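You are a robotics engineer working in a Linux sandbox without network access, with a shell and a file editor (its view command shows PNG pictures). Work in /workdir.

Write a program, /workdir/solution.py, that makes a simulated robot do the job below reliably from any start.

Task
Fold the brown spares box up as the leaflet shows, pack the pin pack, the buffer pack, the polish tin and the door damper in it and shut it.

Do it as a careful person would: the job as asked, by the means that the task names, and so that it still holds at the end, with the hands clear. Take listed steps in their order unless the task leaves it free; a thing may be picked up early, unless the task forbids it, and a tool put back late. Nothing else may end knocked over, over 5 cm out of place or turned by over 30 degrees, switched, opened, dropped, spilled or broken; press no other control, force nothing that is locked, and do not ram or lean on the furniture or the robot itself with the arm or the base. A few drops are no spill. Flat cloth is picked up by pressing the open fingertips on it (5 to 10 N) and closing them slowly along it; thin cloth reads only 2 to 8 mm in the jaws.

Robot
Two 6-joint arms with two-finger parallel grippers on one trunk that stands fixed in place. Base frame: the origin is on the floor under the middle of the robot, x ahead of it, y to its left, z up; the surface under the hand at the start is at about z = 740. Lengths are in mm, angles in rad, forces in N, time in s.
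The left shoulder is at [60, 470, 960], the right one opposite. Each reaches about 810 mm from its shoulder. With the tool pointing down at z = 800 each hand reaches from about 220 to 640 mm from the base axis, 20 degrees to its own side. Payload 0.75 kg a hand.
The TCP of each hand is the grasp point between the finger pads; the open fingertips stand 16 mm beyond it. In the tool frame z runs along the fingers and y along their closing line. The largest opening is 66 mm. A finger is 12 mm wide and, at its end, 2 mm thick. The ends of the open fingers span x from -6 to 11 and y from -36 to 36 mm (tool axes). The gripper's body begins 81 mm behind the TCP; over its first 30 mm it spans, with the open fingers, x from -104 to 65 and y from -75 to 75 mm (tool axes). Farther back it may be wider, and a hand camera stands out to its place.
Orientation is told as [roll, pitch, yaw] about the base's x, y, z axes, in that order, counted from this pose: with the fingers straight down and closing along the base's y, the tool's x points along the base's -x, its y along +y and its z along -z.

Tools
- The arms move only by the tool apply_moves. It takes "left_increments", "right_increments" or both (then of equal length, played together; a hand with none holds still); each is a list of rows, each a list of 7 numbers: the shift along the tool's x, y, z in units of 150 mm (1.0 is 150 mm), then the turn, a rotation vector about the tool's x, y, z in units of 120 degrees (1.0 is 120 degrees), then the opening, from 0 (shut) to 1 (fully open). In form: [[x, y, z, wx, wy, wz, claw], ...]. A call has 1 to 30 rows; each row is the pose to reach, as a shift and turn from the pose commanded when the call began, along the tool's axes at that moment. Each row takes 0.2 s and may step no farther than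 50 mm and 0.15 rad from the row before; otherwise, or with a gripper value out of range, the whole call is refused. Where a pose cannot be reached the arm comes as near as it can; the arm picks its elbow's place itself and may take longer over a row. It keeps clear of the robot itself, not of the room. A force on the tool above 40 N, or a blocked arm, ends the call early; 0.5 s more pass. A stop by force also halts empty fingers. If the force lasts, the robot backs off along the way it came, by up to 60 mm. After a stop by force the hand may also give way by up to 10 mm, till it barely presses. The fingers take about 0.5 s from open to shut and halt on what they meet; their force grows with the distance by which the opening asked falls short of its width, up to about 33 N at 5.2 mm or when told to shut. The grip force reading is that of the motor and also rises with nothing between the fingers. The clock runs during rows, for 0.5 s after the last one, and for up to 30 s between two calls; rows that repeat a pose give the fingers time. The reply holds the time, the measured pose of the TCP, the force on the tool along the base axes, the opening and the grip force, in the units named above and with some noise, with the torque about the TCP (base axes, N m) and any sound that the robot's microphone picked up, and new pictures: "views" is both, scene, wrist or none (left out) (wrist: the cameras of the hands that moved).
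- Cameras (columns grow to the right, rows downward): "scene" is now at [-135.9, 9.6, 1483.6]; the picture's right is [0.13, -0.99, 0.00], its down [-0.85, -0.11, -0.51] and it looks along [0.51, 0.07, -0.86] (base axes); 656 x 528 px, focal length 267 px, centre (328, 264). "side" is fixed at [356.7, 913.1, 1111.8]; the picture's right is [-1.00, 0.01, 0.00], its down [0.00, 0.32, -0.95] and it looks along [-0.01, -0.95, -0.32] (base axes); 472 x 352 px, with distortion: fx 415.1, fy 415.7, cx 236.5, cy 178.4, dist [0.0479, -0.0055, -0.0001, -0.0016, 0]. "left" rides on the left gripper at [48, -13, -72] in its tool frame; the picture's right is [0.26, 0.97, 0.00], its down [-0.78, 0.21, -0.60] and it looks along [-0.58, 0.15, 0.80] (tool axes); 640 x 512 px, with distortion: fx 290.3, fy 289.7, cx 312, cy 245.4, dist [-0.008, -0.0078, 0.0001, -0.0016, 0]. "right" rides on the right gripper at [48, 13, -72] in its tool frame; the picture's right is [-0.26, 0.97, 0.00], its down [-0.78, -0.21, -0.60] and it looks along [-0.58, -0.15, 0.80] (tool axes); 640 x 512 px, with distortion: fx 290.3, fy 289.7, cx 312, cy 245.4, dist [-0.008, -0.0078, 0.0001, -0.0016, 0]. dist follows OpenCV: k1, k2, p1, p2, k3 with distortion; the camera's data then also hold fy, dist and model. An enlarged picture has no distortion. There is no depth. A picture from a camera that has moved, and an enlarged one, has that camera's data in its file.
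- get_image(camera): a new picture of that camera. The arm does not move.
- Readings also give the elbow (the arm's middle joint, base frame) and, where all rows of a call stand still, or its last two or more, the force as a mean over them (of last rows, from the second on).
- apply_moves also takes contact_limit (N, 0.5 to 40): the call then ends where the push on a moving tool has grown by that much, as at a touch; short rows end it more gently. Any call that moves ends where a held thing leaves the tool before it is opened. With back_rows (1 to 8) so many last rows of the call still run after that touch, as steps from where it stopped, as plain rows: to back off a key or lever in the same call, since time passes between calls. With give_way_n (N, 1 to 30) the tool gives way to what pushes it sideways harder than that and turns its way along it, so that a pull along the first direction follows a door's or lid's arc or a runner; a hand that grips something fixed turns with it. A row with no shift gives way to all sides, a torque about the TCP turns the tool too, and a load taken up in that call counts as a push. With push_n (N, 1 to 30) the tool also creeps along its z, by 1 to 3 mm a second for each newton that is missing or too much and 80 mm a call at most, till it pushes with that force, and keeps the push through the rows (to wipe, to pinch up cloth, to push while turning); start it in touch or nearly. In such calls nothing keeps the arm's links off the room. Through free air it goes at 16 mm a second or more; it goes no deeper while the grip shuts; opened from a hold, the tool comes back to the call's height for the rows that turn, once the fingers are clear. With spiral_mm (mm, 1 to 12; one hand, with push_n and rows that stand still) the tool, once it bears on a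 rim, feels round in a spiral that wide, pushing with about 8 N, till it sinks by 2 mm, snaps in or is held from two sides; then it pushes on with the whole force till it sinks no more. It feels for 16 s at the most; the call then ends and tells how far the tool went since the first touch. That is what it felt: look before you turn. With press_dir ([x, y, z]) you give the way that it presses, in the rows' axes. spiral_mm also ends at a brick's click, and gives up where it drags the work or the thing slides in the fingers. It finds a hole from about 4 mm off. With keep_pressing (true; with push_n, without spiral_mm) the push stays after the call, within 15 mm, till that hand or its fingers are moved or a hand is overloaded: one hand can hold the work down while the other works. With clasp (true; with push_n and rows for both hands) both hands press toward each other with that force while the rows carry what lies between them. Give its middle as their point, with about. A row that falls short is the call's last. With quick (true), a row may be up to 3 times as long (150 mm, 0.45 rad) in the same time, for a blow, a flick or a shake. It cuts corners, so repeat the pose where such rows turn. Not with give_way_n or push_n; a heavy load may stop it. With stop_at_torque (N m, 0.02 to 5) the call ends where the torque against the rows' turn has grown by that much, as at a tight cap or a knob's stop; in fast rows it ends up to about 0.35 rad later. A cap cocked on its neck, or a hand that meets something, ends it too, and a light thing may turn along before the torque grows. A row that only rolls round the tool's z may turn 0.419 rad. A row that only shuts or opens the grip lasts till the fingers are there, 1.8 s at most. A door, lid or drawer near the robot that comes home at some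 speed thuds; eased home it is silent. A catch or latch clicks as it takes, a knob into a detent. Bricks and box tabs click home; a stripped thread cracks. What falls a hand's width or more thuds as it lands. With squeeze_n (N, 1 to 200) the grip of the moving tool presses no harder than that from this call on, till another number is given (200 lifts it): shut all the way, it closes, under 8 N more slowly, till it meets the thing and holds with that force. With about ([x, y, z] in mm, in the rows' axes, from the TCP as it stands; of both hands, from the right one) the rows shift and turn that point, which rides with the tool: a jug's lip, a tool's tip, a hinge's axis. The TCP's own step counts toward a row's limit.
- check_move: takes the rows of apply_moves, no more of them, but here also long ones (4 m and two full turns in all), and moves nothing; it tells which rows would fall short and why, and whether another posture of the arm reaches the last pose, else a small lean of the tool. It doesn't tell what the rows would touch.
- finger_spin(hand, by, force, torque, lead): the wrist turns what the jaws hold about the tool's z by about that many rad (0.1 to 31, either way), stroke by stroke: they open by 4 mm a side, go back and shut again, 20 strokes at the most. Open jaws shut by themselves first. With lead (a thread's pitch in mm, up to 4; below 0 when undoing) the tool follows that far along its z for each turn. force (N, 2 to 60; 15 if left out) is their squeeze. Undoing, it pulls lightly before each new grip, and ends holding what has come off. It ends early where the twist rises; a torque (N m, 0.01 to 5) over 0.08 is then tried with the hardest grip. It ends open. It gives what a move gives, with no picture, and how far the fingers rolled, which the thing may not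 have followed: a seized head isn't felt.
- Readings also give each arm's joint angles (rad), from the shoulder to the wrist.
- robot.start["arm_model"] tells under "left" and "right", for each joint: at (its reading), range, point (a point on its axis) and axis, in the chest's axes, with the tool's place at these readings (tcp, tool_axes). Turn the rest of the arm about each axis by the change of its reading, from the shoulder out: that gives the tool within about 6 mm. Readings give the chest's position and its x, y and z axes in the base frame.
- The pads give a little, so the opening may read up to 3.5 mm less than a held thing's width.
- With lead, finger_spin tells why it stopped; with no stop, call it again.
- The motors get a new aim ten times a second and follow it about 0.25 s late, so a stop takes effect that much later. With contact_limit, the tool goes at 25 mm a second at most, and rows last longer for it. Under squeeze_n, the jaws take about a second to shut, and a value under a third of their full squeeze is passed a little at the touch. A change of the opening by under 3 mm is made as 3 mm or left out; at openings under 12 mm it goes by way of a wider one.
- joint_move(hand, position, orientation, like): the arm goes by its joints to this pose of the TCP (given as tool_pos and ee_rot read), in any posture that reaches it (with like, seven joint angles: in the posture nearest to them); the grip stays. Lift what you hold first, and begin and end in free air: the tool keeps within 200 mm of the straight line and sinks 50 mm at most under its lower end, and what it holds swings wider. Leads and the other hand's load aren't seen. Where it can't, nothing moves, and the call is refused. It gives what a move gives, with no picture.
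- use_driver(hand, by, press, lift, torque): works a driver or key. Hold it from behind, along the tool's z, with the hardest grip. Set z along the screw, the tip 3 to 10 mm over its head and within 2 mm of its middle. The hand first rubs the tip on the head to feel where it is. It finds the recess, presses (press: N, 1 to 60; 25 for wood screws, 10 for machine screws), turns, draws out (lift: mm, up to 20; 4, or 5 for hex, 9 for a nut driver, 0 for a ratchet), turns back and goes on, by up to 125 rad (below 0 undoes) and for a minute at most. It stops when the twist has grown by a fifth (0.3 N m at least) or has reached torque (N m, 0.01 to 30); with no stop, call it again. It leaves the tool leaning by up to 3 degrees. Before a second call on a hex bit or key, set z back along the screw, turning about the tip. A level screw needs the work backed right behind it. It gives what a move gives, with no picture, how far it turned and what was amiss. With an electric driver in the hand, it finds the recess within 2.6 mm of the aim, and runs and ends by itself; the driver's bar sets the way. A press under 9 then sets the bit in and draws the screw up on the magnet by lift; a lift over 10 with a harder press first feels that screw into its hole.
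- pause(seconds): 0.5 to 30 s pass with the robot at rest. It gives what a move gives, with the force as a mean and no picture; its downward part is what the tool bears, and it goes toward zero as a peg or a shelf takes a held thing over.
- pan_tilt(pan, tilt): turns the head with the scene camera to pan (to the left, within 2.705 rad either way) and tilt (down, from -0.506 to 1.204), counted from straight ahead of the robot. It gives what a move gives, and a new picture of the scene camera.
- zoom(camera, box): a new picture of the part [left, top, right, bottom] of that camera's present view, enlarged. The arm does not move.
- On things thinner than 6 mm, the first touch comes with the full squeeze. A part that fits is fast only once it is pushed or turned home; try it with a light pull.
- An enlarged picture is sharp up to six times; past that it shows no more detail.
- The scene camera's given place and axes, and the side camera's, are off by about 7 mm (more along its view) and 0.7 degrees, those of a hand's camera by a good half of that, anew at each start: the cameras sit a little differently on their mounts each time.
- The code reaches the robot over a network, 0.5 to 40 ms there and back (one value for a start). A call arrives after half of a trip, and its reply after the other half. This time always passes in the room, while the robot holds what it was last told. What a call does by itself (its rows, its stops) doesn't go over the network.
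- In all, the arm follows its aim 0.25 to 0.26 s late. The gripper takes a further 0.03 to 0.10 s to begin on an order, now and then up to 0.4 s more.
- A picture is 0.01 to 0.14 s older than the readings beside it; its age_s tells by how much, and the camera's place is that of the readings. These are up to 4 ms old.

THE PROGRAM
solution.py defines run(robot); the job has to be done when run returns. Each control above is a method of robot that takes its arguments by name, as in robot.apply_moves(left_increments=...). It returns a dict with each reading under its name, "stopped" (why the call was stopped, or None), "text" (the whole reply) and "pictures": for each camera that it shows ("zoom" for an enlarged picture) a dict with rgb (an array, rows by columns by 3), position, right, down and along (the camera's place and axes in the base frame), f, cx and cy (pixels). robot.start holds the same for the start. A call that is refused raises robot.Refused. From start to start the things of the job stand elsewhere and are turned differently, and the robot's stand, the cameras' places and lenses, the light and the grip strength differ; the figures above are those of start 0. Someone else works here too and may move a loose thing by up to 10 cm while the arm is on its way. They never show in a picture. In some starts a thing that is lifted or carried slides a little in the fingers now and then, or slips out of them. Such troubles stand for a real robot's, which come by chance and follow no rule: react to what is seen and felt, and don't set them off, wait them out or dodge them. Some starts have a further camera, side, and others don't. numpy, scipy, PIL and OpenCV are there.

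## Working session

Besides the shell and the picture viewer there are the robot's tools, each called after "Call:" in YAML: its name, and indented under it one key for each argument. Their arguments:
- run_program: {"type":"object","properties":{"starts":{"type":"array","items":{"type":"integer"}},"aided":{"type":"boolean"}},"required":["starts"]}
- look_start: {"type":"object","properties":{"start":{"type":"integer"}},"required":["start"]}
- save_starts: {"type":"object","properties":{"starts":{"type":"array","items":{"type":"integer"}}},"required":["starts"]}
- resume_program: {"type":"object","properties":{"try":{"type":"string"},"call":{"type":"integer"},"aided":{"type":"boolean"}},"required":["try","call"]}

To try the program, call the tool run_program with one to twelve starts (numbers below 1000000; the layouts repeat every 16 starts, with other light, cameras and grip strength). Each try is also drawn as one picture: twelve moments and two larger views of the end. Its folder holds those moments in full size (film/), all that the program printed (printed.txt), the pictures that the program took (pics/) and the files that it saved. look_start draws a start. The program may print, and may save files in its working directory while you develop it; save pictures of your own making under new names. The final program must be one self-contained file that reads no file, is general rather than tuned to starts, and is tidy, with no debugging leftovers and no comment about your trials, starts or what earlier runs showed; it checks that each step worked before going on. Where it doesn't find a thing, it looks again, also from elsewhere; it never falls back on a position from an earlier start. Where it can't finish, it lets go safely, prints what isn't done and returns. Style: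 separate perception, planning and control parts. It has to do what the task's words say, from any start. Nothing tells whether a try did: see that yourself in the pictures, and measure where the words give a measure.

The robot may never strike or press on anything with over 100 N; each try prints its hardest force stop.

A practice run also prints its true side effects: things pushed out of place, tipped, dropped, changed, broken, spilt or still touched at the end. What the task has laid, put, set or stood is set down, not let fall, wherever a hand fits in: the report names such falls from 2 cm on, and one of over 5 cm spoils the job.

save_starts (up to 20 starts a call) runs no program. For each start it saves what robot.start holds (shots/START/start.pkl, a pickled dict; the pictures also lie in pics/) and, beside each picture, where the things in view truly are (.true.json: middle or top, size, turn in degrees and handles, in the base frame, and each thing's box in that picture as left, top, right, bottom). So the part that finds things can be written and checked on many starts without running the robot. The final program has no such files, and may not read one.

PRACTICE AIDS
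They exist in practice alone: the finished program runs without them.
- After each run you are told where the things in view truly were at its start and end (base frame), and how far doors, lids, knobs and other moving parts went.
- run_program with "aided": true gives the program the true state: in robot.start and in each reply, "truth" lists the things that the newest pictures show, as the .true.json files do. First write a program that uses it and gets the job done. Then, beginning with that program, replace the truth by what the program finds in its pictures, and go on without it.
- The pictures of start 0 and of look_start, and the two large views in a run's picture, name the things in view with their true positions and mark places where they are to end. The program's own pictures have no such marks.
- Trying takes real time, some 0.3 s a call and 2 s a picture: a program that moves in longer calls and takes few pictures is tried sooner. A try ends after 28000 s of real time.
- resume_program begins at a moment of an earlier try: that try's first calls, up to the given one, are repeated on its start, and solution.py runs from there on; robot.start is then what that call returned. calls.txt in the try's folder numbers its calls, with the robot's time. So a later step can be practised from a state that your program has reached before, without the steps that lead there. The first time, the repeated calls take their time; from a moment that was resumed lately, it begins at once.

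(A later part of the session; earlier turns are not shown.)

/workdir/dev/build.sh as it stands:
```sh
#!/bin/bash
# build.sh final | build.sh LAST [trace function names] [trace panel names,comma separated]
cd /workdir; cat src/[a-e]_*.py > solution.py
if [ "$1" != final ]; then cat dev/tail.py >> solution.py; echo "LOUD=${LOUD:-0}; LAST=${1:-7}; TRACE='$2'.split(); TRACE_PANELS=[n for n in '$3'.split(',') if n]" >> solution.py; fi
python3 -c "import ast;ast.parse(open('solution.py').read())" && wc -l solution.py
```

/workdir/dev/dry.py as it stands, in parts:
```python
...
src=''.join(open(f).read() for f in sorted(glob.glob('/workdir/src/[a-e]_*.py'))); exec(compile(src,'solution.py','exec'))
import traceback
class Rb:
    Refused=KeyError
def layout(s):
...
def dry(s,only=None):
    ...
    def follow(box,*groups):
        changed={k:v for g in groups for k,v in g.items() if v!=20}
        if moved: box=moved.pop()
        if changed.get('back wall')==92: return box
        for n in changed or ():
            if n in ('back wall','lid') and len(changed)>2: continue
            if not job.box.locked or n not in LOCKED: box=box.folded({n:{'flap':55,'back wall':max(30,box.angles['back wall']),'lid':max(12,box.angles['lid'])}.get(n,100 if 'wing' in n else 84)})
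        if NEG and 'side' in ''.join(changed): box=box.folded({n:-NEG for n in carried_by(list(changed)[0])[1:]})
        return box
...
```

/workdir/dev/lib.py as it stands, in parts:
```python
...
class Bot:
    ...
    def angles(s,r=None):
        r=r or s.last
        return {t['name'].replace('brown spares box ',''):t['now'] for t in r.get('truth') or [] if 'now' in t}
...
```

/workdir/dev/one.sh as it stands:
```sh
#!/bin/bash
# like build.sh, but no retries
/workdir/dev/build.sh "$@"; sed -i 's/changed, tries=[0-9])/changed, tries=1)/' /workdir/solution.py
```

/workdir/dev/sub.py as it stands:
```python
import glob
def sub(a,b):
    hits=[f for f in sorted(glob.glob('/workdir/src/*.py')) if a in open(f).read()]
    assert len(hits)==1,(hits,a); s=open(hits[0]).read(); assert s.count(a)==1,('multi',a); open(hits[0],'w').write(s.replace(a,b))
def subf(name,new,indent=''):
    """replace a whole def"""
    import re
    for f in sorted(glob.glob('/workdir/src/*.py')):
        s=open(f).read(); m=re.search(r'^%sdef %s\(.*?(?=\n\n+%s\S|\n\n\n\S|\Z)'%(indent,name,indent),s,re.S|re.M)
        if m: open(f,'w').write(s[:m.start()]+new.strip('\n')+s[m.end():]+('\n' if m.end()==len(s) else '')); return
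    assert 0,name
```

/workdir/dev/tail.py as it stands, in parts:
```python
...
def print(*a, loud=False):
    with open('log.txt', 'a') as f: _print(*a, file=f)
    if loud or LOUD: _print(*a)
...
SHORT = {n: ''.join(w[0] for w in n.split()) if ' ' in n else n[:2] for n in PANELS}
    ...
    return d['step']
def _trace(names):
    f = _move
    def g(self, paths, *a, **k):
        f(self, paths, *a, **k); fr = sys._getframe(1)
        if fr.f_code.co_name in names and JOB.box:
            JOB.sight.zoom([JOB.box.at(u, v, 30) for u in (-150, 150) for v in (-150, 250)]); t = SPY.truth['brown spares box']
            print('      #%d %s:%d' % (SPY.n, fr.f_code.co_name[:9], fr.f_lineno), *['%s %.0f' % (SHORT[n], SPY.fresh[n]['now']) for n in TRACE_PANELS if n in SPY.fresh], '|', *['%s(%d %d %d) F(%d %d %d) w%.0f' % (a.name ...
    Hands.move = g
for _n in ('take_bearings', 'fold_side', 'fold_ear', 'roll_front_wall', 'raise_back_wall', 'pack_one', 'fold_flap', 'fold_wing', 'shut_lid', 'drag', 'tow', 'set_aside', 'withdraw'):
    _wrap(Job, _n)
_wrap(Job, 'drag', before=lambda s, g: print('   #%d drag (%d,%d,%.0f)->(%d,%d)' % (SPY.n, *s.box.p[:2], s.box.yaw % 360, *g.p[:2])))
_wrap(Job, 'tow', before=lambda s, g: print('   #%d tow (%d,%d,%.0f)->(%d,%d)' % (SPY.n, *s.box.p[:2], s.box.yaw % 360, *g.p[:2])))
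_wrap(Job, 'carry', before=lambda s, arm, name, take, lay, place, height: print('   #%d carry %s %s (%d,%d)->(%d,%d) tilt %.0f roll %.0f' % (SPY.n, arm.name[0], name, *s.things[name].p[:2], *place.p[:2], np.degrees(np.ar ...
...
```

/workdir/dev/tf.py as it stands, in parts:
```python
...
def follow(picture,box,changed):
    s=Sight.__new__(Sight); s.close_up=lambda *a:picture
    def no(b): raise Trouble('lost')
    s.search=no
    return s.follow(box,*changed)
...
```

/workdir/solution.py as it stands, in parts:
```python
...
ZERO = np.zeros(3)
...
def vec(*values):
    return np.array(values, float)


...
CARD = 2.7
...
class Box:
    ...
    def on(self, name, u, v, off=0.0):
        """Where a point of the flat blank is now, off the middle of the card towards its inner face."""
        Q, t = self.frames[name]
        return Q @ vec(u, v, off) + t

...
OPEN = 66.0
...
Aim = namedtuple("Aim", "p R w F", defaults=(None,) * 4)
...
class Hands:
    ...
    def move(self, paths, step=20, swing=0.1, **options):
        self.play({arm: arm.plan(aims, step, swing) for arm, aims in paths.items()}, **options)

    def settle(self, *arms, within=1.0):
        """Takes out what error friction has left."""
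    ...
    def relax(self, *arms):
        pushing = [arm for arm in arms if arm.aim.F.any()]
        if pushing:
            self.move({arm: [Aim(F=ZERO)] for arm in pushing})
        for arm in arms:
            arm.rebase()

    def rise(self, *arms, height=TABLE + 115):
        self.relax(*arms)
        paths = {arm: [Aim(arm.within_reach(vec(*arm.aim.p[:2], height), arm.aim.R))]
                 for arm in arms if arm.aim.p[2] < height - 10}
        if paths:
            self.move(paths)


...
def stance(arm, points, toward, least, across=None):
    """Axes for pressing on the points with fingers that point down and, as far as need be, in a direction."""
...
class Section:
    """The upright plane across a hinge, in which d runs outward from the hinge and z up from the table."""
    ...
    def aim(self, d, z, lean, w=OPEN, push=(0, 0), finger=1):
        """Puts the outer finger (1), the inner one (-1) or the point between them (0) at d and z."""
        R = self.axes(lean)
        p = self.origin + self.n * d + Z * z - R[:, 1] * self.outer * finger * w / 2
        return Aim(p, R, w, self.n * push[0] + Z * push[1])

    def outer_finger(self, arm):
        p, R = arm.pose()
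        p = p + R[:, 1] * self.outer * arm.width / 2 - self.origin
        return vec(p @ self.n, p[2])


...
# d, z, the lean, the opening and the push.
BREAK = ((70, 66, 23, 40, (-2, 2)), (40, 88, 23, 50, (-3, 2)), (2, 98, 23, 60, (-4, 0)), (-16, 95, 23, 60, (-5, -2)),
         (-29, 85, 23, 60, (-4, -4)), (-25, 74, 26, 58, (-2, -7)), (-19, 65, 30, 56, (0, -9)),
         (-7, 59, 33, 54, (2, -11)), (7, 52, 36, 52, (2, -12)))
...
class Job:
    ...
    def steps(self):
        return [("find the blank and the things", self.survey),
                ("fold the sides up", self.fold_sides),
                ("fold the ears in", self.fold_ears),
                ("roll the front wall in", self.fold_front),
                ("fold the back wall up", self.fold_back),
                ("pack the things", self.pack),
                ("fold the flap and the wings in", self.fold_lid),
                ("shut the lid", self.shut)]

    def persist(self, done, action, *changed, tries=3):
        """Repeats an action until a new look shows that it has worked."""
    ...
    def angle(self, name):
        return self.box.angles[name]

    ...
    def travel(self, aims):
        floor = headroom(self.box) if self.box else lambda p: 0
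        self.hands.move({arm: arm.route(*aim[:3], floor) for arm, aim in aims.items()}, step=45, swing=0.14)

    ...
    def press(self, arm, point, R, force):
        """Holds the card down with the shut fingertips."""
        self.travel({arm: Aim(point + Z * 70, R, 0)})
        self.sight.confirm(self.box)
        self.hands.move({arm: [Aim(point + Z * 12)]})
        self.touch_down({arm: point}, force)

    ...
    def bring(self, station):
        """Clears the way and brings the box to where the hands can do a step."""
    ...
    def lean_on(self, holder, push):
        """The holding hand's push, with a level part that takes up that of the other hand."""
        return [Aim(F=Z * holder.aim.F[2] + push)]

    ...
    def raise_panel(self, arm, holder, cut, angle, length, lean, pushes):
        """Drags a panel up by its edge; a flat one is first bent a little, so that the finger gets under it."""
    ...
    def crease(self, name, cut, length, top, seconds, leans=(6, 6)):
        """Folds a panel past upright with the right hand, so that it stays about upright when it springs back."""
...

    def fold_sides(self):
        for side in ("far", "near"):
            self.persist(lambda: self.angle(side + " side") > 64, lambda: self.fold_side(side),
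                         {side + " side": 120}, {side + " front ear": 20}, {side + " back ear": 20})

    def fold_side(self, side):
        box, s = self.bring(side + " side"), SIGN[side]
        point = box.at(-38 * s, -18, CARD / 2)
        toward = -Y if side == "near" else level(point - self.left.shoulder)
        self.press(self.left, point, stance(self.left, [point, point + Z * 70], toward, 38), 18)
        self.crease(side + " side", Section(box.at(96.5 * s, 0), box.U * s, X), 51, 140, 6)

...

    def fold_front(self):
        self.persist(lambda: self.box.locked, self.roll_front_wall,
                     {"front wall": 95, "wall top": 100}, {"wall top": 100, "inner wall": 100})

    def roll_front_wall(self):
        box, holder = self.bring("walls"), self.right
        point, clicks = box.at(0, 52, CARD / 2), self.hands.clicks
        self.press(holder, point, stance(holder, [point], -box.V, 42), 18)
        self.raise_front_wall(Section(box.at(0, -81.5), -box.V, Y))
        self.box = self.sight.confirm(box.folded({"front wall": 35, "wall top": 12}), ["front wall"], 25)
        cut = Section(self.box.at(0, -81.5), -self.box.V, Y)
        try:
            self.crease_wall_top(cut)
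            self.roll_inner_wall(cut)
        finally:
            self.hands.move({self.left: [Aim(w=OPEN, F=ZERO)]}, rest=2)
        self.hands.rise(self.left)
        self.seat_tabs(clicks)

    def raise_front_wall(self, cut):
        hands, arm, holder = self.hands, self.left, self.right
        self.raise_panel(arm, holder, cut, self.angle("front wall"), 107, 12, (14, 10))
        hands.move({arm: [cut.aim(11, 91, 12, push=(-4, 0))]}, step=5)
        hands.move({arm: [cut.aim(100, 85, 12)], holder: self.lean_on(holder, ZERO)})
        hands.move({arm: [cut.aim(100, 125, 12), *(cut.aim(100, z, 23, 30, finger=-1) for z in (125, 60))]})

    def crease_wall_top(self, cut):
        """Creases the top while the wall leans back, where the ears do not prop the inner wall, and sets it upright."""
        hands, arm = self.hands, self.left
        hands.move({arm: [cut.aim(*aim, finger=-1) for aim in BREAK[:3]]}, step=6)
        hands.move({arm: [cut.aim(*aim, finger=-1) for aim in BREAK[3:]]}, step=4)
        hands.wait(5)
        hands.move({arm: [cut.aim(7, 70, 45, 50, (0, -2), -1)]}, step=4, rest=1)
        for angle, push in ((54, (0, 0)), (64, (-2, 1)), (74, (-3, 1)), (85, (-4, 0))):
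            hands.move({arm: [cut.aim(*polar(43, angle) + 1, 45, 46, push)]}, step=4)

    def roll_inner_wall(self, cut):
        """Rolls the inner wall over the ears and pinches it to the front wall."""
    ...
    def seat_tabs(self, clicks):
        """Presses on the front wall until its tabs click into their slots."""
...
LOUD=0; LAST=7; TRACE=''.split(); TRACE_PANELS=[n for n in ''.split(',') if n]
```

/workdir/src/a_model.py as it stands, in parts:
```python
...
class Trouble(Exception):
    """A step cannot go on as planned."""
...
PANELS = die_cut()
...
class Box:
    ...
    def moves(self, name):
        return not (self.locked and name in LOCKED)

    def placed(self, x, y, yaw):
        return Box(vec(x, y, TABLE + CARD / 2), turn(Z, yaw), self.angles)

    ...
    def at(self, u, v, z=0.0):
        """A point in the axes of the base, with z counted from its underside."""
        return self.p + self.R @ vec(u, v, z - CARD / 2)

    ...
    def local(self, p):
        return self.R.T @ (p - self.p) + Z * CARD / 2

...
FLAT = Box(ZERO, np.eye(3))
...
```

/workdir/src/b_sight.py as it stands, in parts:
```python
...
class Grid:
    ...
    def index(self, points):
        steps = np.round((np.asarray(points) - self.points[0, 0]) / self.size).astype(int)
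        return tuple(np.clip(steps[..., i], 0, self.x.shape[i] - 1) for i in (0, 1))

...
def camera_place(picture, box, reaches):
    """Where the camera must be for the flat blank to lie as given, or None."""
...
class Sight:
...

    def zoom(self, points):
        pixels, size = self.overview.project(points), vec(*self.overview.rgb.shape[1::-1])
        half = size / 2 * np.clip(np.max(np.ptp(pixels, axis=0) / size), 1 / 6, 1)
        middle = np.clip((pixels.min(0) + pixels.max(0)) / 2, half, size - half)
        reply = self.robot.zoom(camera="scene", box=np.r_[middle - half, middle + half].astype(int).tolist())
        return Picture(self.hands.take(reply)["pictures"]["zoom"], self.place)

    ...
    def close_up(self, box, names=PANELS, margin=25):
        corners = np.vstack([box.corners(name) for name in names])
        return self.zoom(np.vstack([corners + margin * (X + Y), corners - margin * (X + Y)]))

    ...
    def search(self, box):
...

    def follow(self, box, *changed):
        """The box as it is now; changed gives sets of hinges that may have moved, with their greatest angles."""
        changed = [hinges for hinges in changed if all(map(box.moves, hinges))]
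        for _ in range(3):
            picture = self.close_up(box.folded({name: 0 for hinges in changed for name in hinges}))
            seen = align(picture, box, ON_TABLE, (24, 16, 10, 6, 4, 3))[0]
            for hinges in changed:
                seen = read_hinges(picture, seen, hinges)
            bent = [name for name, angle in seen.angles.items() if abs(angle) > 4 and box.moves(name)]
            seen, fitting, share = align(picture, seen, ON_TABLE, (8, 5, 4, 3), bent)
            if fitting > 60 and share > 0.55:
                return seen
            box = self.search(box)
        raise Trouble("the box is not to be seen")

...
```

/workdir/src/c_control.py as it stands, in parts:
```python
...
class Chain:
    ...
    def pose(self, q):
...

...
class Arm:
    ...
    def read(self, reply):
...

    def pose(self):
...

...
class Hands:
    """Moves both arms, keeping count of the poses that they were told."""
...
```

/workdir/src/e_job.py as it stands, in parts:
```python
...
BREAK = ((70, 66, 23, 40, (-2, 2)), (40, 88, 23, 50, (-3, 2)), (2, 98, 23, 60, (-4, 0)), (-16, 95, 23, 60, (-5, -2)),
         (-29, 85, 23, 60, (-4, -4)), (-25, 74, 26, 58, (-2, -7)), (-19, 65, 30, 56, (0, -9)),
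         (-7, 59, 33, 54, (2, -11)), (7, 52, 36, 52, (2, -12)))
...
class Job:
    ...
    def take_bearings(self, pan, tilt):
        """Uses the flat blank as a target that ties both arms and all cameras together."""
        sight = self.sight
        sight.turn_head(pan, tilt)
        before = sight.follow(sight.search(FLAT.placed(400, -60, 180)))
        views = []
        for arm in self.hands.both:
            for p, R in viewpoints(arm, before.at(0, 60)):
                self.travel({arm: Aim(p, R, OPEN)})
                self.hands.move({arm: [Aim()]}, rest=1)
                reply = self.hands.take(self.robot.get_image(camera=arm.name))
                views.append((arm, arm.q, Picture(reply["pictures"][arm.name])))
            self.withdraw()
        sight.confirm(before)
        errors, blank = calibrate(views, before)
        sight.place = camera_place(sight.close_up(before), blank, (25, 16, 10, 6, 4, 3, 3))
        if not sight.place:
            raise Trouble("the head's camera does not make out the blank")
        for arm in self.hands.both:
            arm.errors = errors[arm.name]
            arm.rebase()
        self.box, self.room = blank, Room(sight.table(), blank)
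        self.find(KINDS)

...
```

```bash
cd /workdir; PYTHONPATH=dev python3 - <<'E'
from sub import *
sub('''    def zoom(self, points):
''','''    def register(self, blank):
        """Takes the head's camera to be where it must be for the flat blank to lie as given."""
        self.place = camera_place(self.close_up(blank, margin=45), blank, (25, 16, 10, 6, 4, 3, 3))
        if not self.place:
            raise Trouble("the head's camera does not make out the blank")
        self.overview.p, self.overview.R = self.place

    def zoom(self, points):
''')
sub('''        before = sight.follow(sight.search(FLAT.placed(400, -60, 180)))
''','''        before = sight.search(FLAT.placed(400, -60, 180))
        sight.register(before)
''')
sub('''        sight.place = camera_place(sight.close_up(before), blank, (25, 16, 10, 6, 4, 3, 3))
        if not sight.place:
            raise Trouble("the head's camera does not make out the blank")
''','''        sight.register(blank)
''')
sub('''            bent = [name for name, angle in seen.angles.items() if abs(angle) > 4 and box.moves(name)]
''','''            bent = [name for name in PANELS if abs(seen.angles[name]) > 4 and any(name in group for group in changed)]
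''')
E
python3 dev/tf.py 066 
python3 - <<'E'
s=open('/workdir/dev/tail.py').read()
a=s.index("def _trace(names):"); b=s.index("for _n in ('take_bearings'")
s=s[:a]+'''def _trace(names):
    f = _move
    def g(self, paths, *a, **k):
        fr = sys._getframe(1)
        if not (fr.f_code.co_name in names and JOB.box): return f(self, paths, *a, **k)
        n = max(map(len, paths.values())) if SPLIT else 1
        for i in range(n):
            f(self, {arm: aims[i:i + 1] for arm, aims in paths.items() if aims[i:]} if SPLIT else paths, *a, **k)
            JOB.sight.zoom([JOB.box.at(0, TRACE_V, 30)]); t = SPY.truth['brown spares box']
            print('  #%d %s:%d' % (SPY.n, fr.f_code.co_name[:9], fr.f_lineno), *['%s %.0f' % (SHORT[n], SPY.fresh[n]['now']) for n in TRACE_PANELS if n in SPY.fresh], '|', *['%s(%d %d %d) F(%d %d %d) w%.0f' % (a.name[0], *JOB.box.local(a.pose()[0]), *(JOB.box.R.T @ a.force), a.width) for a in paths], '|', *np.int32(t['centre'][:2]), int(t['yaw']) % 360, *(['T%d' % t['tilt']] if t['tilt'] > 1 else []))
    Hands.move = g
'''+s[b:]
open('/workdir/dev/tail.py','w').write(s)
s=open('/workdir/dev/build.sh').read()
s=s.replace('echo "LOUD=','echo "SPLIT=${SPLIT:-1}; TRACE_V=${TV:--100}; LOUD=')
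open('/workdir/dev/build.sh','w').write(s)
E
grep -h "mark" runs/066_start{2,12,14}/log.txt | awk 'NF==2'; SPLIT=0 dev/one.sh 3 "raise_panel catch_edge raise_front_wall crease_wall_top roll_inner_wall" "front wall,wall top,inner wall,near front ear,far front ear"
```

```text
066_start14/follow0813 flap 58/86
066_start3/follow0796 flap 58/86
066_start4/follow0800 flap 56/86
066_start5/follow0791 flap 54/86
066_start7/follow0771 flap 59/86
81 pictures 5 off 2.2s each
   mark 296
   mark 364
   mark 406
   mark 383
   mark 448
   mark 504
   mark 346
   mark 398
   mark 612
   mark 753
1906 solution.py
```

Call:
resume_program:
  try: "066_start12"
  call: 383
  aided: true

```text
start 12: the program ran to its end; ended at 741 s after 93 calls; force stops 0; side effects: none; picture: runs/067_start12/film.png
truly, at the start (base frame, mm): brown spares box middle [315.0, -128.0, 741.0], turned -149.0 degrees; pin pack middle [407.0, 131.0, 750.0], turned -168.0 degrees; brown spares box inside top [316.0, -130.0, 743.0], turned -149.0 degrees; buffer pack middle [566.0, 53.0, 749.0], turned -7.0 degrees; polish tin middle [222.0, 198.0, 749.0], turned -74.0 degrees; door damper middle [309.0, 122.0, 748.0], turned -154.0 degrees; brown spares box left front ear middle [364.0, 27.0, 741.0], turned to -0.0 degrees (shut 90.0, open 0.0); brown spares box back wall middle [370.0, -220.0, 741.0], turned to -0.0 degrees (shut 90.0, open 0.0); brown spares box right side middle [210.0, -191.0, 741.0], turned to 0.0 degrees (shut 90.0, open 0.0); brown spares box inner wall middle [230.0, 13.0, 741.0], turned to -0.0 degrees (shut 90.0, open 0.0); brown spares box left side middle [419.0, -65.0, 741.0], turned to 0.0 degrees (shut 90.0, open 0.0); brown spares box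 wall top middle [244.0, -12.0, 741.0], turned to -0.0 degrees (shut 90.0, open 0.0); brown spares box front wall middle [259.0, -36.0, 741.0], turned to -0.0 degrees (shut 90.0, open 0.0); brown spares box right back ear middle [266.0, -283.0, 741.0], turned to 0.0 degrees (shut 90.0, open 0.0); brown spares box left back ear middle [475.0, -156.0, 741.0], turned to 0.0 degrees (shut 90.0, open 0.0); brown spares box right front ear middle [155.0, -99.0, 741.0], turned to -0.0 degrees (shut 90.0, open 0.0)
truly, at the end (base frame, mm): brown spares box middle [337.0, -60.0, 742.0], turned -179.0 degrees; pin pack middle [408.0, 213.0, 750.0], turned 145.0 degrees; brown spares box inside top [337.0, -62.0, 743.0], turned -179.0 degrees; buffer pack middle [562.0, 216.0, 749.0], turned -26.0 degrees; polish tin middle [222.0, 198.0, 749.0], turned -74.0 degrees; door damper middle [303.0, 245.0, 748.0], turned 138.0 degrees; brown spares box lid flap middle [340.0, -367.0, 742.0], turned to 0.0 degrees (shut 90.0, open 0.0); brown spares box lid middle [339.0, -269.0, 742.0], turned to -0.0 degrees (shut 90.0, open 0.0); brown spares box right lid wing middle [227.0, -274.0, 742.0], turned to 0.1 degrees (shut 90.0, open 0.0); brown spares box left lid wing middle [450.0, -272.0, 742.0], turned to 0.1 degrees (shut 90.0, open 0.0); brown spares box back wall middle [338.0, -167.0, 742.0], turned to 0.0 degrees (shut 90.0, open 0.0); brown spares box right back ear middle [266.0, -139.0, 770.0], turned to 90.6 degrees (shut 90.0, open 0.0); brown spares box left back ear middle [407.0, -137.0, 769.0], turned to 92.0 degrees (shut 90.0, open 0.0); leaflet middle [665.0, -223.0, 873.0], turned -77.0 degrees; brown spares box inner wall middle [336.0, 102.0, 759.0], turned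 to 0.7 degrees (shut 90.0, open 0.0)
truly, parts that move: brown spares box left front ear turns from 90 (shut) to 0 (open) degrees: -0 at the start, -27.9 to 148 on the way, 86.2 at the end; brown spares box back wall turns from 90 (shut) to 0 (open) degrees: -0 at the start, -1.1 to 0.3 on the way, 0 at the end; brown spares box right side turns from 90 (shut) to 0 (open) degrees: 0 at the start, 0 to 142 on the way, 82.9 at the end; brown spares box inner wall turns from 90 (shut) to 0 (open) degrees: -0 at the start, -0.1 to 11.5 on the way, 0.7 at the end; brown spares box left side turns from 90 (shut) to 0 (open) degrees: 0 at the start, 0 to 146.9 on the way, 85.9 at the end; brown spares box wall top turns from 90 (shut) to 0 (open) degrees: -0 at the start, -0.3 to 12.6 on the way, 0.2 at the end; brown spares box front wall turns from 90 (shut) to 0 (open) degrees: -0 at the start, -0 to 80.8 on the way, 12 at the end; brown spares box right back ear turns from 90 (shut) to 0 (open) degrees: 0 at the start, -15.8 to 156 on the way, 90.6 at the end
FAILED 3 it did not work
```

Call:
resume_program:
  try: "066_start2"
  call: 296
  aided: true

```text
start 2: the program ran to its end; ended at 594 s after 94 calls; force stops 0; side effects: none; picture: runs/068_start2/film.png
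truly, at the start (base frame, mm): brown spares box middle [350.0, -142.0, 741.0], turned 154.0 degrees; pin pack middle [330.0, 299.0, 750.0], turned -95.0 degrees; brown spares box inside top [349.0, -143.0, 743.0], turned 154.0 degrees; buffer pack middle [385.0, 211.0, 749.0], turned 172.0 degrees; polish tin middle [567.0, 201.0, 749.0], turned -142.0 degrees; door damper middle [501.0, 111.0, 748.0], turned -82.0 degrees; brown spares box right front ear middle [288.0, 9.0, 741.0], turned to -0.0 degrees (shut 90.0, open 0.0); brown spares box right side middle [240.0, -88.0, 741.0], turned to 0.0 degrees (shut 90.0, open 0.0); brown spares box front wall middle [397.0, -45.0, 741.0], turned to -0.0 degrees (shut 90.0, open 0.0); brown spares box wall top middle [410.0, -19.0, 741.0], turned to -0.0 degrees (shut 90.0, open 0.0); brown spares box inner wall middle [422.0, 6.0, 741.0], turned to -0.0 degrees (shut 90.0, open 0.0); brown spares box right back ear middle [193.0, -184.0, 741.0], turned to 0.0 degrees (shut 90.0, open 0.0); brown spares box back wall middle [302.0, -238.0, 741.0], turned to -0.0 degrees (shut 90.0, open 0.0); brown spares box left front ear middle [507.0, -99.0, 741.0], turned to -0.0 degrees (shut 90.0, open 0.0); brown spares box left side middle [459.0, -196.0, 741.0], turned to 0.0 degrees (shut 90.0, open 0.0); brown spares box right lid wing middle [155.0, -283.0, 741.0], turned to 0.0 degrees (shut 90.0, open 0.0)
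truly, at the end (base frame, mm): brown spares box middle [414.0, -60.0, 742.0], turned -178.0 degrees; pin pack middle [330.0, 299.0, 750.0], turned -95.0 degrees; brown spares box inside top [414.0, -62.0, 743.0], turned -178.0 degrees; buffer pack middle [385.0, 211.0, 749.0], turned 172.0 degrees; polish tin middle [567.0, 201.0, 749.0], turned -142.0 degrees; door damper middle [494.0, 240.0, 748.0], turned -28.0 degrees; brown spares box lid flap middle [422.0, -367.0, 742.0], turned to 0.0 degrees (shut 90.0, open 0.0); brown spares box right lid wing middle [308.0, -275.0, 742.0], turned to 0.2 degrees (shut 90.0, open 0.0); brown spares box lid middle [419.0, -269.0, 742.0], turned to -0.0 degrees (shut 90.0, open 0.0); brown spares box left lid wing middle [531.0, -269.0, 742.0], turned to 0.2 degrees (shut 90.0, open 0.0); brown spares box right back ear middle [346.0, -139.0, 769.0], turned to 91.8 degrees (shut 90.0, open 0.0); brown spares box back wall middle [417.0, -167.0, 742.0], turned to 0.0 degrees (shut 90.0, open 0.0); brown spares box left back ear middle [485.0, -136.0, 769.0], turned to 90.9 degrees (shut 90.0, open 0.0)
truly, parts that move: brown spares box right front ear turns from 90 (shut) to 0 (open) degrees: -0 at the start, -22.2 to 146.7 on the way, 85.2 at the end; brown spares box right side turns from 90 (shut) to 0 (open) degrees: 0 at the start, 0 to 144.2 on the way, 84.9 at the end; brown spares box front wall turns from 90 (shut) to 0 (open) degrees: -0 at the start, -0 to 91.6 on the way, 52.4 at the end; brown spares box wall top turns from 90 (shut) to 0 (open) degrees: -0 at the start, -0.1 to 66.8 on the way, 36.6 at the end; brown spares box inner wall turns from 90 (shut) to 0 (open) degrees: -0 at the start, -1.6 to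 118.1 on the way, 67.6 at the end; brown spares box right back ear turns from 90 (shut) to 0 (open) degrees: 0 at the start, -22.1 to 158.1 on the way, 91.8 at the end; brown spares box back wall turns from 90 (shut) to 0 (open) degrees: -0 at the start, -0.5 to 0.6 on the way, 0 at the end; brown spares box left front ear turns from 90 (shut) to 0 (open) degrees: -0 at the start, -31 to 143.9 on the way, 85 at the end
FAILED 3 it did not work
```

```bash
cd /workdir; cut -c1-150 runs/067_start12/log.txt; cut -c1-150 runs/068_start2/log.txt
```

```text
STEP 3 roll the front wall in call 383 t 615
   mark 384
  #393 raise_pan:1459 FW 0 top -0 IW 0 nfe 86 ffe 86 | l(0 -161 20) F(-1 1 2) w66 | 336 -61 181
  #399 catch_edg:1438 FW 0 top -0 IW 0 nfe 86 ffe 86 | l(-1 -161 4) F(0 -1 3) w66 | 336 -61 181
  #401 catch_edg:1441 FW 0 top -0 IW 0 nfe 86 ffe 86 | l(-1 -158 4) F(0 -17 12) w66 r(-1 48 6) F(0 8 14) w0 | 336 -60 181
  #403 raise_pan:1461 FW 27 top 13 IW 12 nfe 86 ffe 86 | l(2 -134 67) F(0 -4 -2) w66 | 336 -60 181
  #406 raise_pan:1464 FW 7 top -0 IW -0 nfe 86 ffe 86 | l(0 -161 20) F(0 0 0) w66 | 336 -60 181
  #409 catch_edg:1438 FW 7 top -0 IW -0 nfe 86 ffe 86 | l(0 -161 4) F(1 -2 3) w66 | 336 -60 181
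  #411 catch_edg:1441 FW 7 top -0 IW -0 nfe 86 ffe 86 | l(4 -155 4) F(3 -11 5) w66 r(-1 48 6) F(0 6 18) w0 | 336 -60 181
  #414 raise_pan:1467 FW 63 top 8 IW 7 nfe 86 ffe 86 | l(2 -87 90) F(3 -7 0) w66 | 337 -60 181
  #416 raise_fro:1571 FW 81 top 7 IW 6 nfe 88 ffe 88 | l(2 -60 97) F(3 -7 -1) w66 | 337 -60 181
  #418 raise_fro:1572 FW 38 top 1 IW 1 nfe 86 ffe 86 | l(-1 -149 94) F(-3 4 0) w66 r(-1 48 6) F(0 -1 16) w0 | 337 -60 181
  #420 raise_fro:1573 FW 38 top 1 IW 1 nfe 86 ffe 86 | l(-1 -197 54) F(-1 0 0) w30 | 336 -60 181
  #423 crease_wa:1578 FW 38 top 1 IW 1 nfe 86 ffe 86 | l(4 -109 88) F(3 -4 0) w60 | 337 -61 180
  #425 crease_wa:1579 FW 4 top 0 IW 1 nfe 86 ffe 86 | l(3 -118 22) F(-2 3 0) w54 | 337 -61 180
  #428 crease_wa:1581 FW 17 top 0 IW 1 nfe 86 ffe 86 | l(-1 -107 51) F(-3 4 -2) w51 | 337 -61 180
  #430 crease_wa:1583 FW 17 top 0 IW 1 nfe 86 ffe 86 | l(0 -92 51) F(1 -1 2) w45 | 337 -61 180
  #432 crease_wa:1583 FW 17 top 0 IW 1 nfe 86 ffe 86 | l(1 -86 54) F(3 -2 0) w45 | 337 -61 180
  #434 crease_wa:1583 FW 17 top 0 IW 1 nfe 86 ffe 86 | l(2 -76 60) F(2 -3 0) w45 | 337 -61 180
  #436 crease_wa:1583 FW 17 top 0 IW 1 nfe 86 ffe 86 | l(3 -68 61) F(3 -4 1) w45 | 337 -61 180
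  #438 roll_inne:1589 FW 17 top 0 IW 1 nfe 86 ffe 86 | l(3 -65 52) F(4 -4 1) w54 | 337 -61 180
  #440 roll_inne:1589 FW 17 top 0 IW 1 nfe 86 ffe 86 | l(5 -67 38) F(2 -4 0) w54 | 337 -61 180
  #442 roll_inne:1589 FW 17 top 0 IW 1 nfe 86 ffe 86 | l(5 -71 26) F(3 -5 0) w51 | 337 -61 180
  #444 roll_inne:1589 FW 17 top 0 IW 1 nfe 86 ffe 86 | l(3 -76 16) F(3 -5 0) w48 | 337 -61 180
  #446 roll_inne:1589 FW 17 top 0 IW 1 nfe 86 ffe 86 | l(1 -80 8) F(4 -6 0) w42 | 337 -61 180
  #448 roll_inne:1589 FW 13 top 0 IW 1 nfe 86 ffe 86 | l(1 -81 5) F(3 -5 2) w36 | 337 -61 180
  #450 roll_inne:1589 FW 9 top 0 IW 1 nfe 86 ffe 86 | l(0 -80 2) F(4 -6 2) w33 | 337 -61 180
  #456 roll_inne:1594 FW 17 top 0 IW 1 nfe 86 ffe 86 | l(0 -77 8) F(-1 1 -1) w0 | 337 -61 180
  #458 roll_inne:1596 FW 17 top 0 IW 1 nfe 86 ffe 86 | l(0 -80 0) F(-2 3 10) w0 | 337 -61 180
   #475 see (334,-57,180) err(-2,2,-1) FW 12 ns 103 nbe 92 fs 88 ffe 96 fbe 92
FAILED 3 it did not work
STEP 3 roll the front wall in call 296 t 471
   mark 297
  #306 raise_pan:1459 FW 0 top -0 IW 0 nfe 85 ffe 84 | l(0 -158 19) F(0 1 1) w66 | 416 -64 181
  #311 catch_edg:1438 FW 0 top -0 IW 0 nfe 85 ffe 84 | l(1 -161 5) F(0 0 13) w66 | 416 -64 181
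  #315 catch_edg:1441 FW 0 top -0 IW 0 nfe 85 ffe 84 | l(2 -156 4) F(4 -17 6) w66 r(-3 49 6) F(1 10 20) w0 | 416 -64 181
  #317 raise_pan:1461 FW 0 top 6 IW -2 nfe 85 ffe 84 | l(9 -123 67) F(1 -1 -2) w66 | 416 -64 180
  #320 raise_pan:1464 FW 0 top 6 IW -2 nfe 85 ffe 84 | l(2 -162 16) F(1 -1 0) w66 | 416 -63 180
  #326 catch_edg:1438 FW 0 top 6 IW -2 nfe 85 ffe 84 | l(0 -161 4) F(3 -5 9) w66 | 416 -63 180
  #330 catch_edg:1441 FW -0 top 6 IW -2 nfe 85 ffe 84 | l(1 -156 3) F(6 -13 7) w66 r(-4 49 6) F(0 7 22) w0 | 416 -63 180
  #333 raise_pan:1467 FW 52 top 27 IW 10 nfe 85 ffe 84 | l(1 -84 91) F(4 -8 1) w66 | 416 -63 180
  #335 raise_fro:1571 FW 72 top 23 IW 8 nfe 87 ffe 87 | l(1 -59 98) F(4 -9 0) w66 | 416 -63 180
  #337 raise_fro:1572 FW 33 top 12 IW 1 nfe 85 ffe 84 | l(0 -148 92) F(-6 4 0) w66 r(-4 48 6) F(1 2 20) w0 | 416 -63 180
  #339 raise_fro:1573 FW 33 top 12 IW 1 nfe 85 ffe 84 | l(-1 -195 55) F(-1 0 2) w30 | 416 -63 180
  #342 crease_wa:1578 FW 78 top 18 IW 5 nfe 88 ffe 88 | l(0 -110 87) F(2 -6 1) w60 | 416 -63 180
  #344 crease_wa:1579 FW 78 top 21 IW 2 nfe 88 ffe 88 | l(-1 -112 38) F(0 0 12) w53 | 416 -63 180
  #347 crease_wa:1581 FW 76 top 20 IW 2 nfe 87 ffe 87 | l(0 -109 48) F(-4 3 -1) w49 | 416 -63 180
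  #349 crease_wa:1583 FW 87 top 20 IW 2 nfe 89 ffe 89 | l(-1 -94 50) F(3 -5 1) w46 | 416 -63 180
  #351 crease_wa:1583 FW 91 top 23 IW 2 nfe 92 ffe 91 | l(0 -87 54) F(3 -6 0) w45 | 416 -63 180
  #353 crease_wa:1583 FW 91 top 30 IW 5 nfe 92 ffe 93 | l(0 -79 58) F(3 -7 2) w45 | 416 -63 180
  #355 crease_wa:1583 FW 91 top 36 IW 8 nfe 97 ffe 98 | l(0 -71 59) F(3 -7 1) w45 | 416 -63 180
  #357 roll_inne:1589 FW 92 top 52 IW 11 nfe 103 ffe 105 | l(-1 -67 54) F(3 -7 4) w54 | 416 -63 180
  #359 roll_inne:1589 FW 92 top 60 IW 24 nfe 103 ffe 104 | l(-1 -66 46) F(4 -9 8) w54 | 416 -63 180
  #361 roll_inne:1589 FW 92 top 51 IW 47 nfe 101 ffe 102 | l(-1 -65 44) F(7 -13 15) w51 | 416 -63 180
  #363 roll_inne:1589 FW 91 top 40 IW 70 nfe 98 ffe 100 | l(-1 -66 39) F(5 -10 18) w47 | 416 -63 180
  #365 roll_inne:1589 FW 88 top 66 IW 88 nfe 89 ffe 89 | l(1 -74 12) F(4 -4 4) w43 | 416 -63 180
  #367 roll_inne:1589 FW 89 top 67 IW 97 nfe 90 ffe 90 | l(1 -76 8) F(5 -5 4) w36 | 416 -63 180
  #369 roll_inne:1589 FW 89 top 67 IW 101 nfe 90 ffe 90 | l(0 -76 3) F(6 -6 2) w31 | 416 -63 180
  #375 roll_inne:1594 FW 90 top 62 IW 118 nfe 90 ffe 90 | l(1 -75 9) F(0 1 -1) w8 | 416 -63 180
  #377 roll_inne:1596 FW 90 top 62 IW 118 nfe 90 ffe 90 | l(1 -76 7) F(-7 14 1) w8 | 416 -63 181
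   #389 see (412,-56,182) err(-1,3,-0) FW 52 top 55 IW 46 ns 95 nbe 92 fs 88 ffe 93 fbe 91
FAILED 3 it did not work
```

```bash
cd /workdir
for s in 3 4 5 7; do echo == $s; grep "crease.*side\|see.* fs\|crease.*flap\|crease.*wing" runs/066_start$s/log.txt | cut -c1-120 | sed 's/see (.*) err([^)]*)//' ; done
```

```text
== 3
      crease far side 130@7 165@7
   #208  fs 27
      crease far side 122@7 139@7
   #231  fs 87 ffe -11 fbe -11
      crease near side 118@7 140@7
   #290  ns 83 nfe -5 nbe -5 fs 86 ffe -10 fbe -11
   #312  ns 85 nfe -6 nbe 93 fs 86 ffe -10 fbe -11
   #328  ns 87 nbe 93 fs 86 ffe -10 fbe -11
   #350  ns 90 nbe 93 fs 87 ffe -10 fbe 91
   #370  ns 93 nbe 93 fs 87 ffe 96 fbe 91
      crease flap 108@7
      crease far wing 115@7 158@7
      crease near wing 114@7 138@7 165@7
== 4
      crease far side 123@7 139@7
   #197  fs 89 ffe -18 fbe -18
      crease near side 119@7 141@7
   #251  ns 86 nfe -10 nbe -10 fs 89 ffe -17 fbe -18
   #271  ns 85 nfe -10 nbe 93 fs 88 ffe -17 fbe -17
   #288  ns 88 nbe 93 fs 88 ffe -18 fbe -18
   #308  ns 91 nbe 93 fs 89 ffe -13 fbe 90
   #345  ns 97 nbe 93 fs 90 ffe 96 fbe 90
      crease flap 115@7
      crease far wing 116@7 160@7
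      crease near wing 118@7 146@7 168@7
== 5
      crease far side 133@7 165@7
   #154  fs 19
      crease far side 118@7 141@7
   #176  fs 86 ffe -11 fbe -11
      crease near side 121@7 142@7
   #228  ns 86 nfe -12 nbe -12 fs 86 ffe -10 fbe -10
   #250  ns 86 nfe -12 nbe 90 fs 86 ffe -10 fbe -10
   #267  ns 89 nbe 90 fs 86 ffe -10 fbe -10
   #289  ns 92 nbe 90 fs 87 ffe -10 fbe 92
   #308  ns 96 nbe 90 fs 87 ffe 93 fbe 92
      crease flap 112@7
      crease far wing 118@7 159@7
      crease near wing 117@7 144@7 167@7
== 7
      crease far side 121@7 139@7
   #142  fs 89 ffe -22 fbe -22
      crease near side 116@7 139@7
   #218  ns 83 nfe -6 nbe -5 fs 89 ffe -22 fbe -22
   #240  ns 85 nfe -6 nbe 93 fs 89 ffe -22 fbe -22
   #260  ns 87 nbe 93 fs 89 ffe -22 fbe -22
   #281  ns 90 nbe 93 fs 89 ffe -22 fbe 91
   #305  ns 93 nbe 93 fs 90 ffe 93 fbe 91
      crease flap 110@7
      crease far wing 117@7 156@7
      crease near wing 118@7 144@7 166@7
```

```bash
cd /workdir; PYTHONPATH=dev python3 - <<'E'
from sub import *
subf('fold_sides','''
    def fold_sides(self):
        """The sides must stand upright by themselves, or their ears stand too high for the front wall."""
        for side in ("far", "near"):
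            self.persist(lambda: self.angle(side + " side") > 85.5, lambda: self.fold_side(side),
                         {side + " side": 120}, {side + " front ear": 20}, {side + " back ear": 20}, tries=5)
''','    ')
sub('''        self.crease(side + " side", Section(box.at(96.5 * s, 0), box.U * s, X), 51, 140, 6)''',
'''        top = (149 if side == "near" else 145) + 6 * (self.angle(side + " side") > 70)
        self.crease(side + " side", Section(box.at(96.5 * s, 0), box.U * s, X), 51, top, 6)''')
subf('fold_front','''
    def fold_front(self):
        hinges = {"front wall": 95, "wall top": 100}, {"wall top": 100, "inner wall": 100}
        self.persist(lambda: self.angle("front wall") > 24, self.raise_front_wall, *hinges, tries=4)
        self.persist(lambda: self.box.locked, self.roll_front_wall, *hinges)

    def hold_base(self):
        """Presses the base down with the right hand; tells the section across the front wall's hinge."""
        box = self.bring("walls")
        point = box.at(0, 52, CARD / 2)
        self.press(self.right, point, stance(self.right, [point], -box.V, 42), 18)
        return Section(box.at(0, -81.5), -box.V, Y)
''','    ')
subf('raise_front_wall','''
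    def raise_front_wall(self):
        hands, arm, holder, cut = self.hands, self.left, self.right, self.hold_base()
        self.raise_panel(arm, holder, cut, self.angle("front wall"), 107, 12, (14, 10))
        hands.move({arm: [cut.aim(8, 91, 12, push=(-4, 0))]}, step=5, rest=5)
        hands.move({arm: [cut.aim(100, 85, 12)], holder: self.lean_on(holder, ZERO)})
''','    ')
subf('roll_front_wall','''
    def roll_front_wall(self):
        hands, arm, cut, clicks = self.hands, self.left, self.hold_base(), self.hands.clicks
        d, z = cut.place(self.box.on("inner wall", 0, -188.5))
        self.travel({arm: cut.aim(d + 22, 125, 23, 30, finger=-1)})
        hands.move({arm: [cut.aim(d + 22, z - 24, 23, 30, finger=-1)]})
        hands.settle(arm, within=2)
        hands.move({arm: [cut.aim(d - 10, z - 12, 23, 40, (-2, 2), -1),
                          *(cut.aim(*aim, finger=-1) for aim in UPRIGHT)]}, step=6)
        try:
            if PRE:
                self.crease_wall_top(cut)
            else:
                hands.move({arm: [cut.aim(-16, 95, 23, 60, (-5, -2), -1), cut.aim(-30, 87, 26, 58, (-4, -3), -1)]}, step=4)
            self.roll_inner_wall(cut)
        finally:
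            hands.relax(arm)
            hands.move({arm: [Aim(w=OPEN)]}, rest=2)
        hands.rise(arm)
        self.seat_tabs(clicks)
''','    ')
sub('''        hands.move({arm: [cut.aim(*aim, finger=-1) for aim in BREAK[:3]]}, step=6)
        hands.move({arm: [cut.aim(*aim, finger=-1) for aim in BREAK[3:]]}, step=4)''','''        hands.move({arm: [cut.aim(*aim, finger=-1) for aim in BREAK]}, step=4)''')
sub('''BREAK = ((70, 66, 23, 40, (-2, 2)), (40, 88, 23, 50, (-3, 2)), (2, 98, 23, 60, (-4, 0)), (-16, 95, 23, 60, (-5, -2)),
         (-29, 85,''','''UPRIGHT = ((36, 80, 23, 50, (-3, 2)), (2, 94, 23, 60, (-4, 0)))
BREAK = ((-16, 94, 23, 60, (-5, -2)),
         (-29, 85,''')
sub('''    def outer_finger(self, arm):
        p, R = arm.pose()
        p = p + R[:, 1] * self.outer * arm.width / 2 - self.origin
        return vec(p @ self.n, p[2])''','''    def place(self, p):
        return vec((p - self.origin) @ self.n, p[2] - self.origin[2])

    def outer_finger(self, arm):
        p, R = arm.pose()
        return self.place(p + R[:, 1] * self.outer * arm.width / 2)''')
s=open('/workdir/dev/tail.py').read()
s=s.replace("'roll_front_wall', 'raise_back_wall'","'raise_front_wall', 'roll_front_wall', 'raise_back_wall'")
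s+="PRE = int(os.getcwd().split('start')[-1]) in ()\n"
open('/workdir/dev/tail.py','w').write(s)
s=open('/workdir/dev/dry.py').read()
s=s.replace("import traceback\n","import traceback\nPRE=1\n").replace("{'flap':55,","{'flap':55,'front wall':38,'wall top':3,'inner wall':0,").replace("else 84)","else 89)")
open('/workdir/dev/dry.py','w').write(s)
E
NEG=30 CL=-35 python3 dev/dry.py -q 12 8;  SPLIT=0 dev/build.sh 3 "roll_front_wall crease_wall_top roll_inner_wall" "front wall,wall top,inner wall,near front ear,far front ear,near side,far side"; sed -i 's/self.roll_front_wall, \*hinges)/self.roll_front_wall, *hinges, tries=1)/' solution.py
```

```text
12 [416]  |
8 [401]  |
1923 solution.py
```

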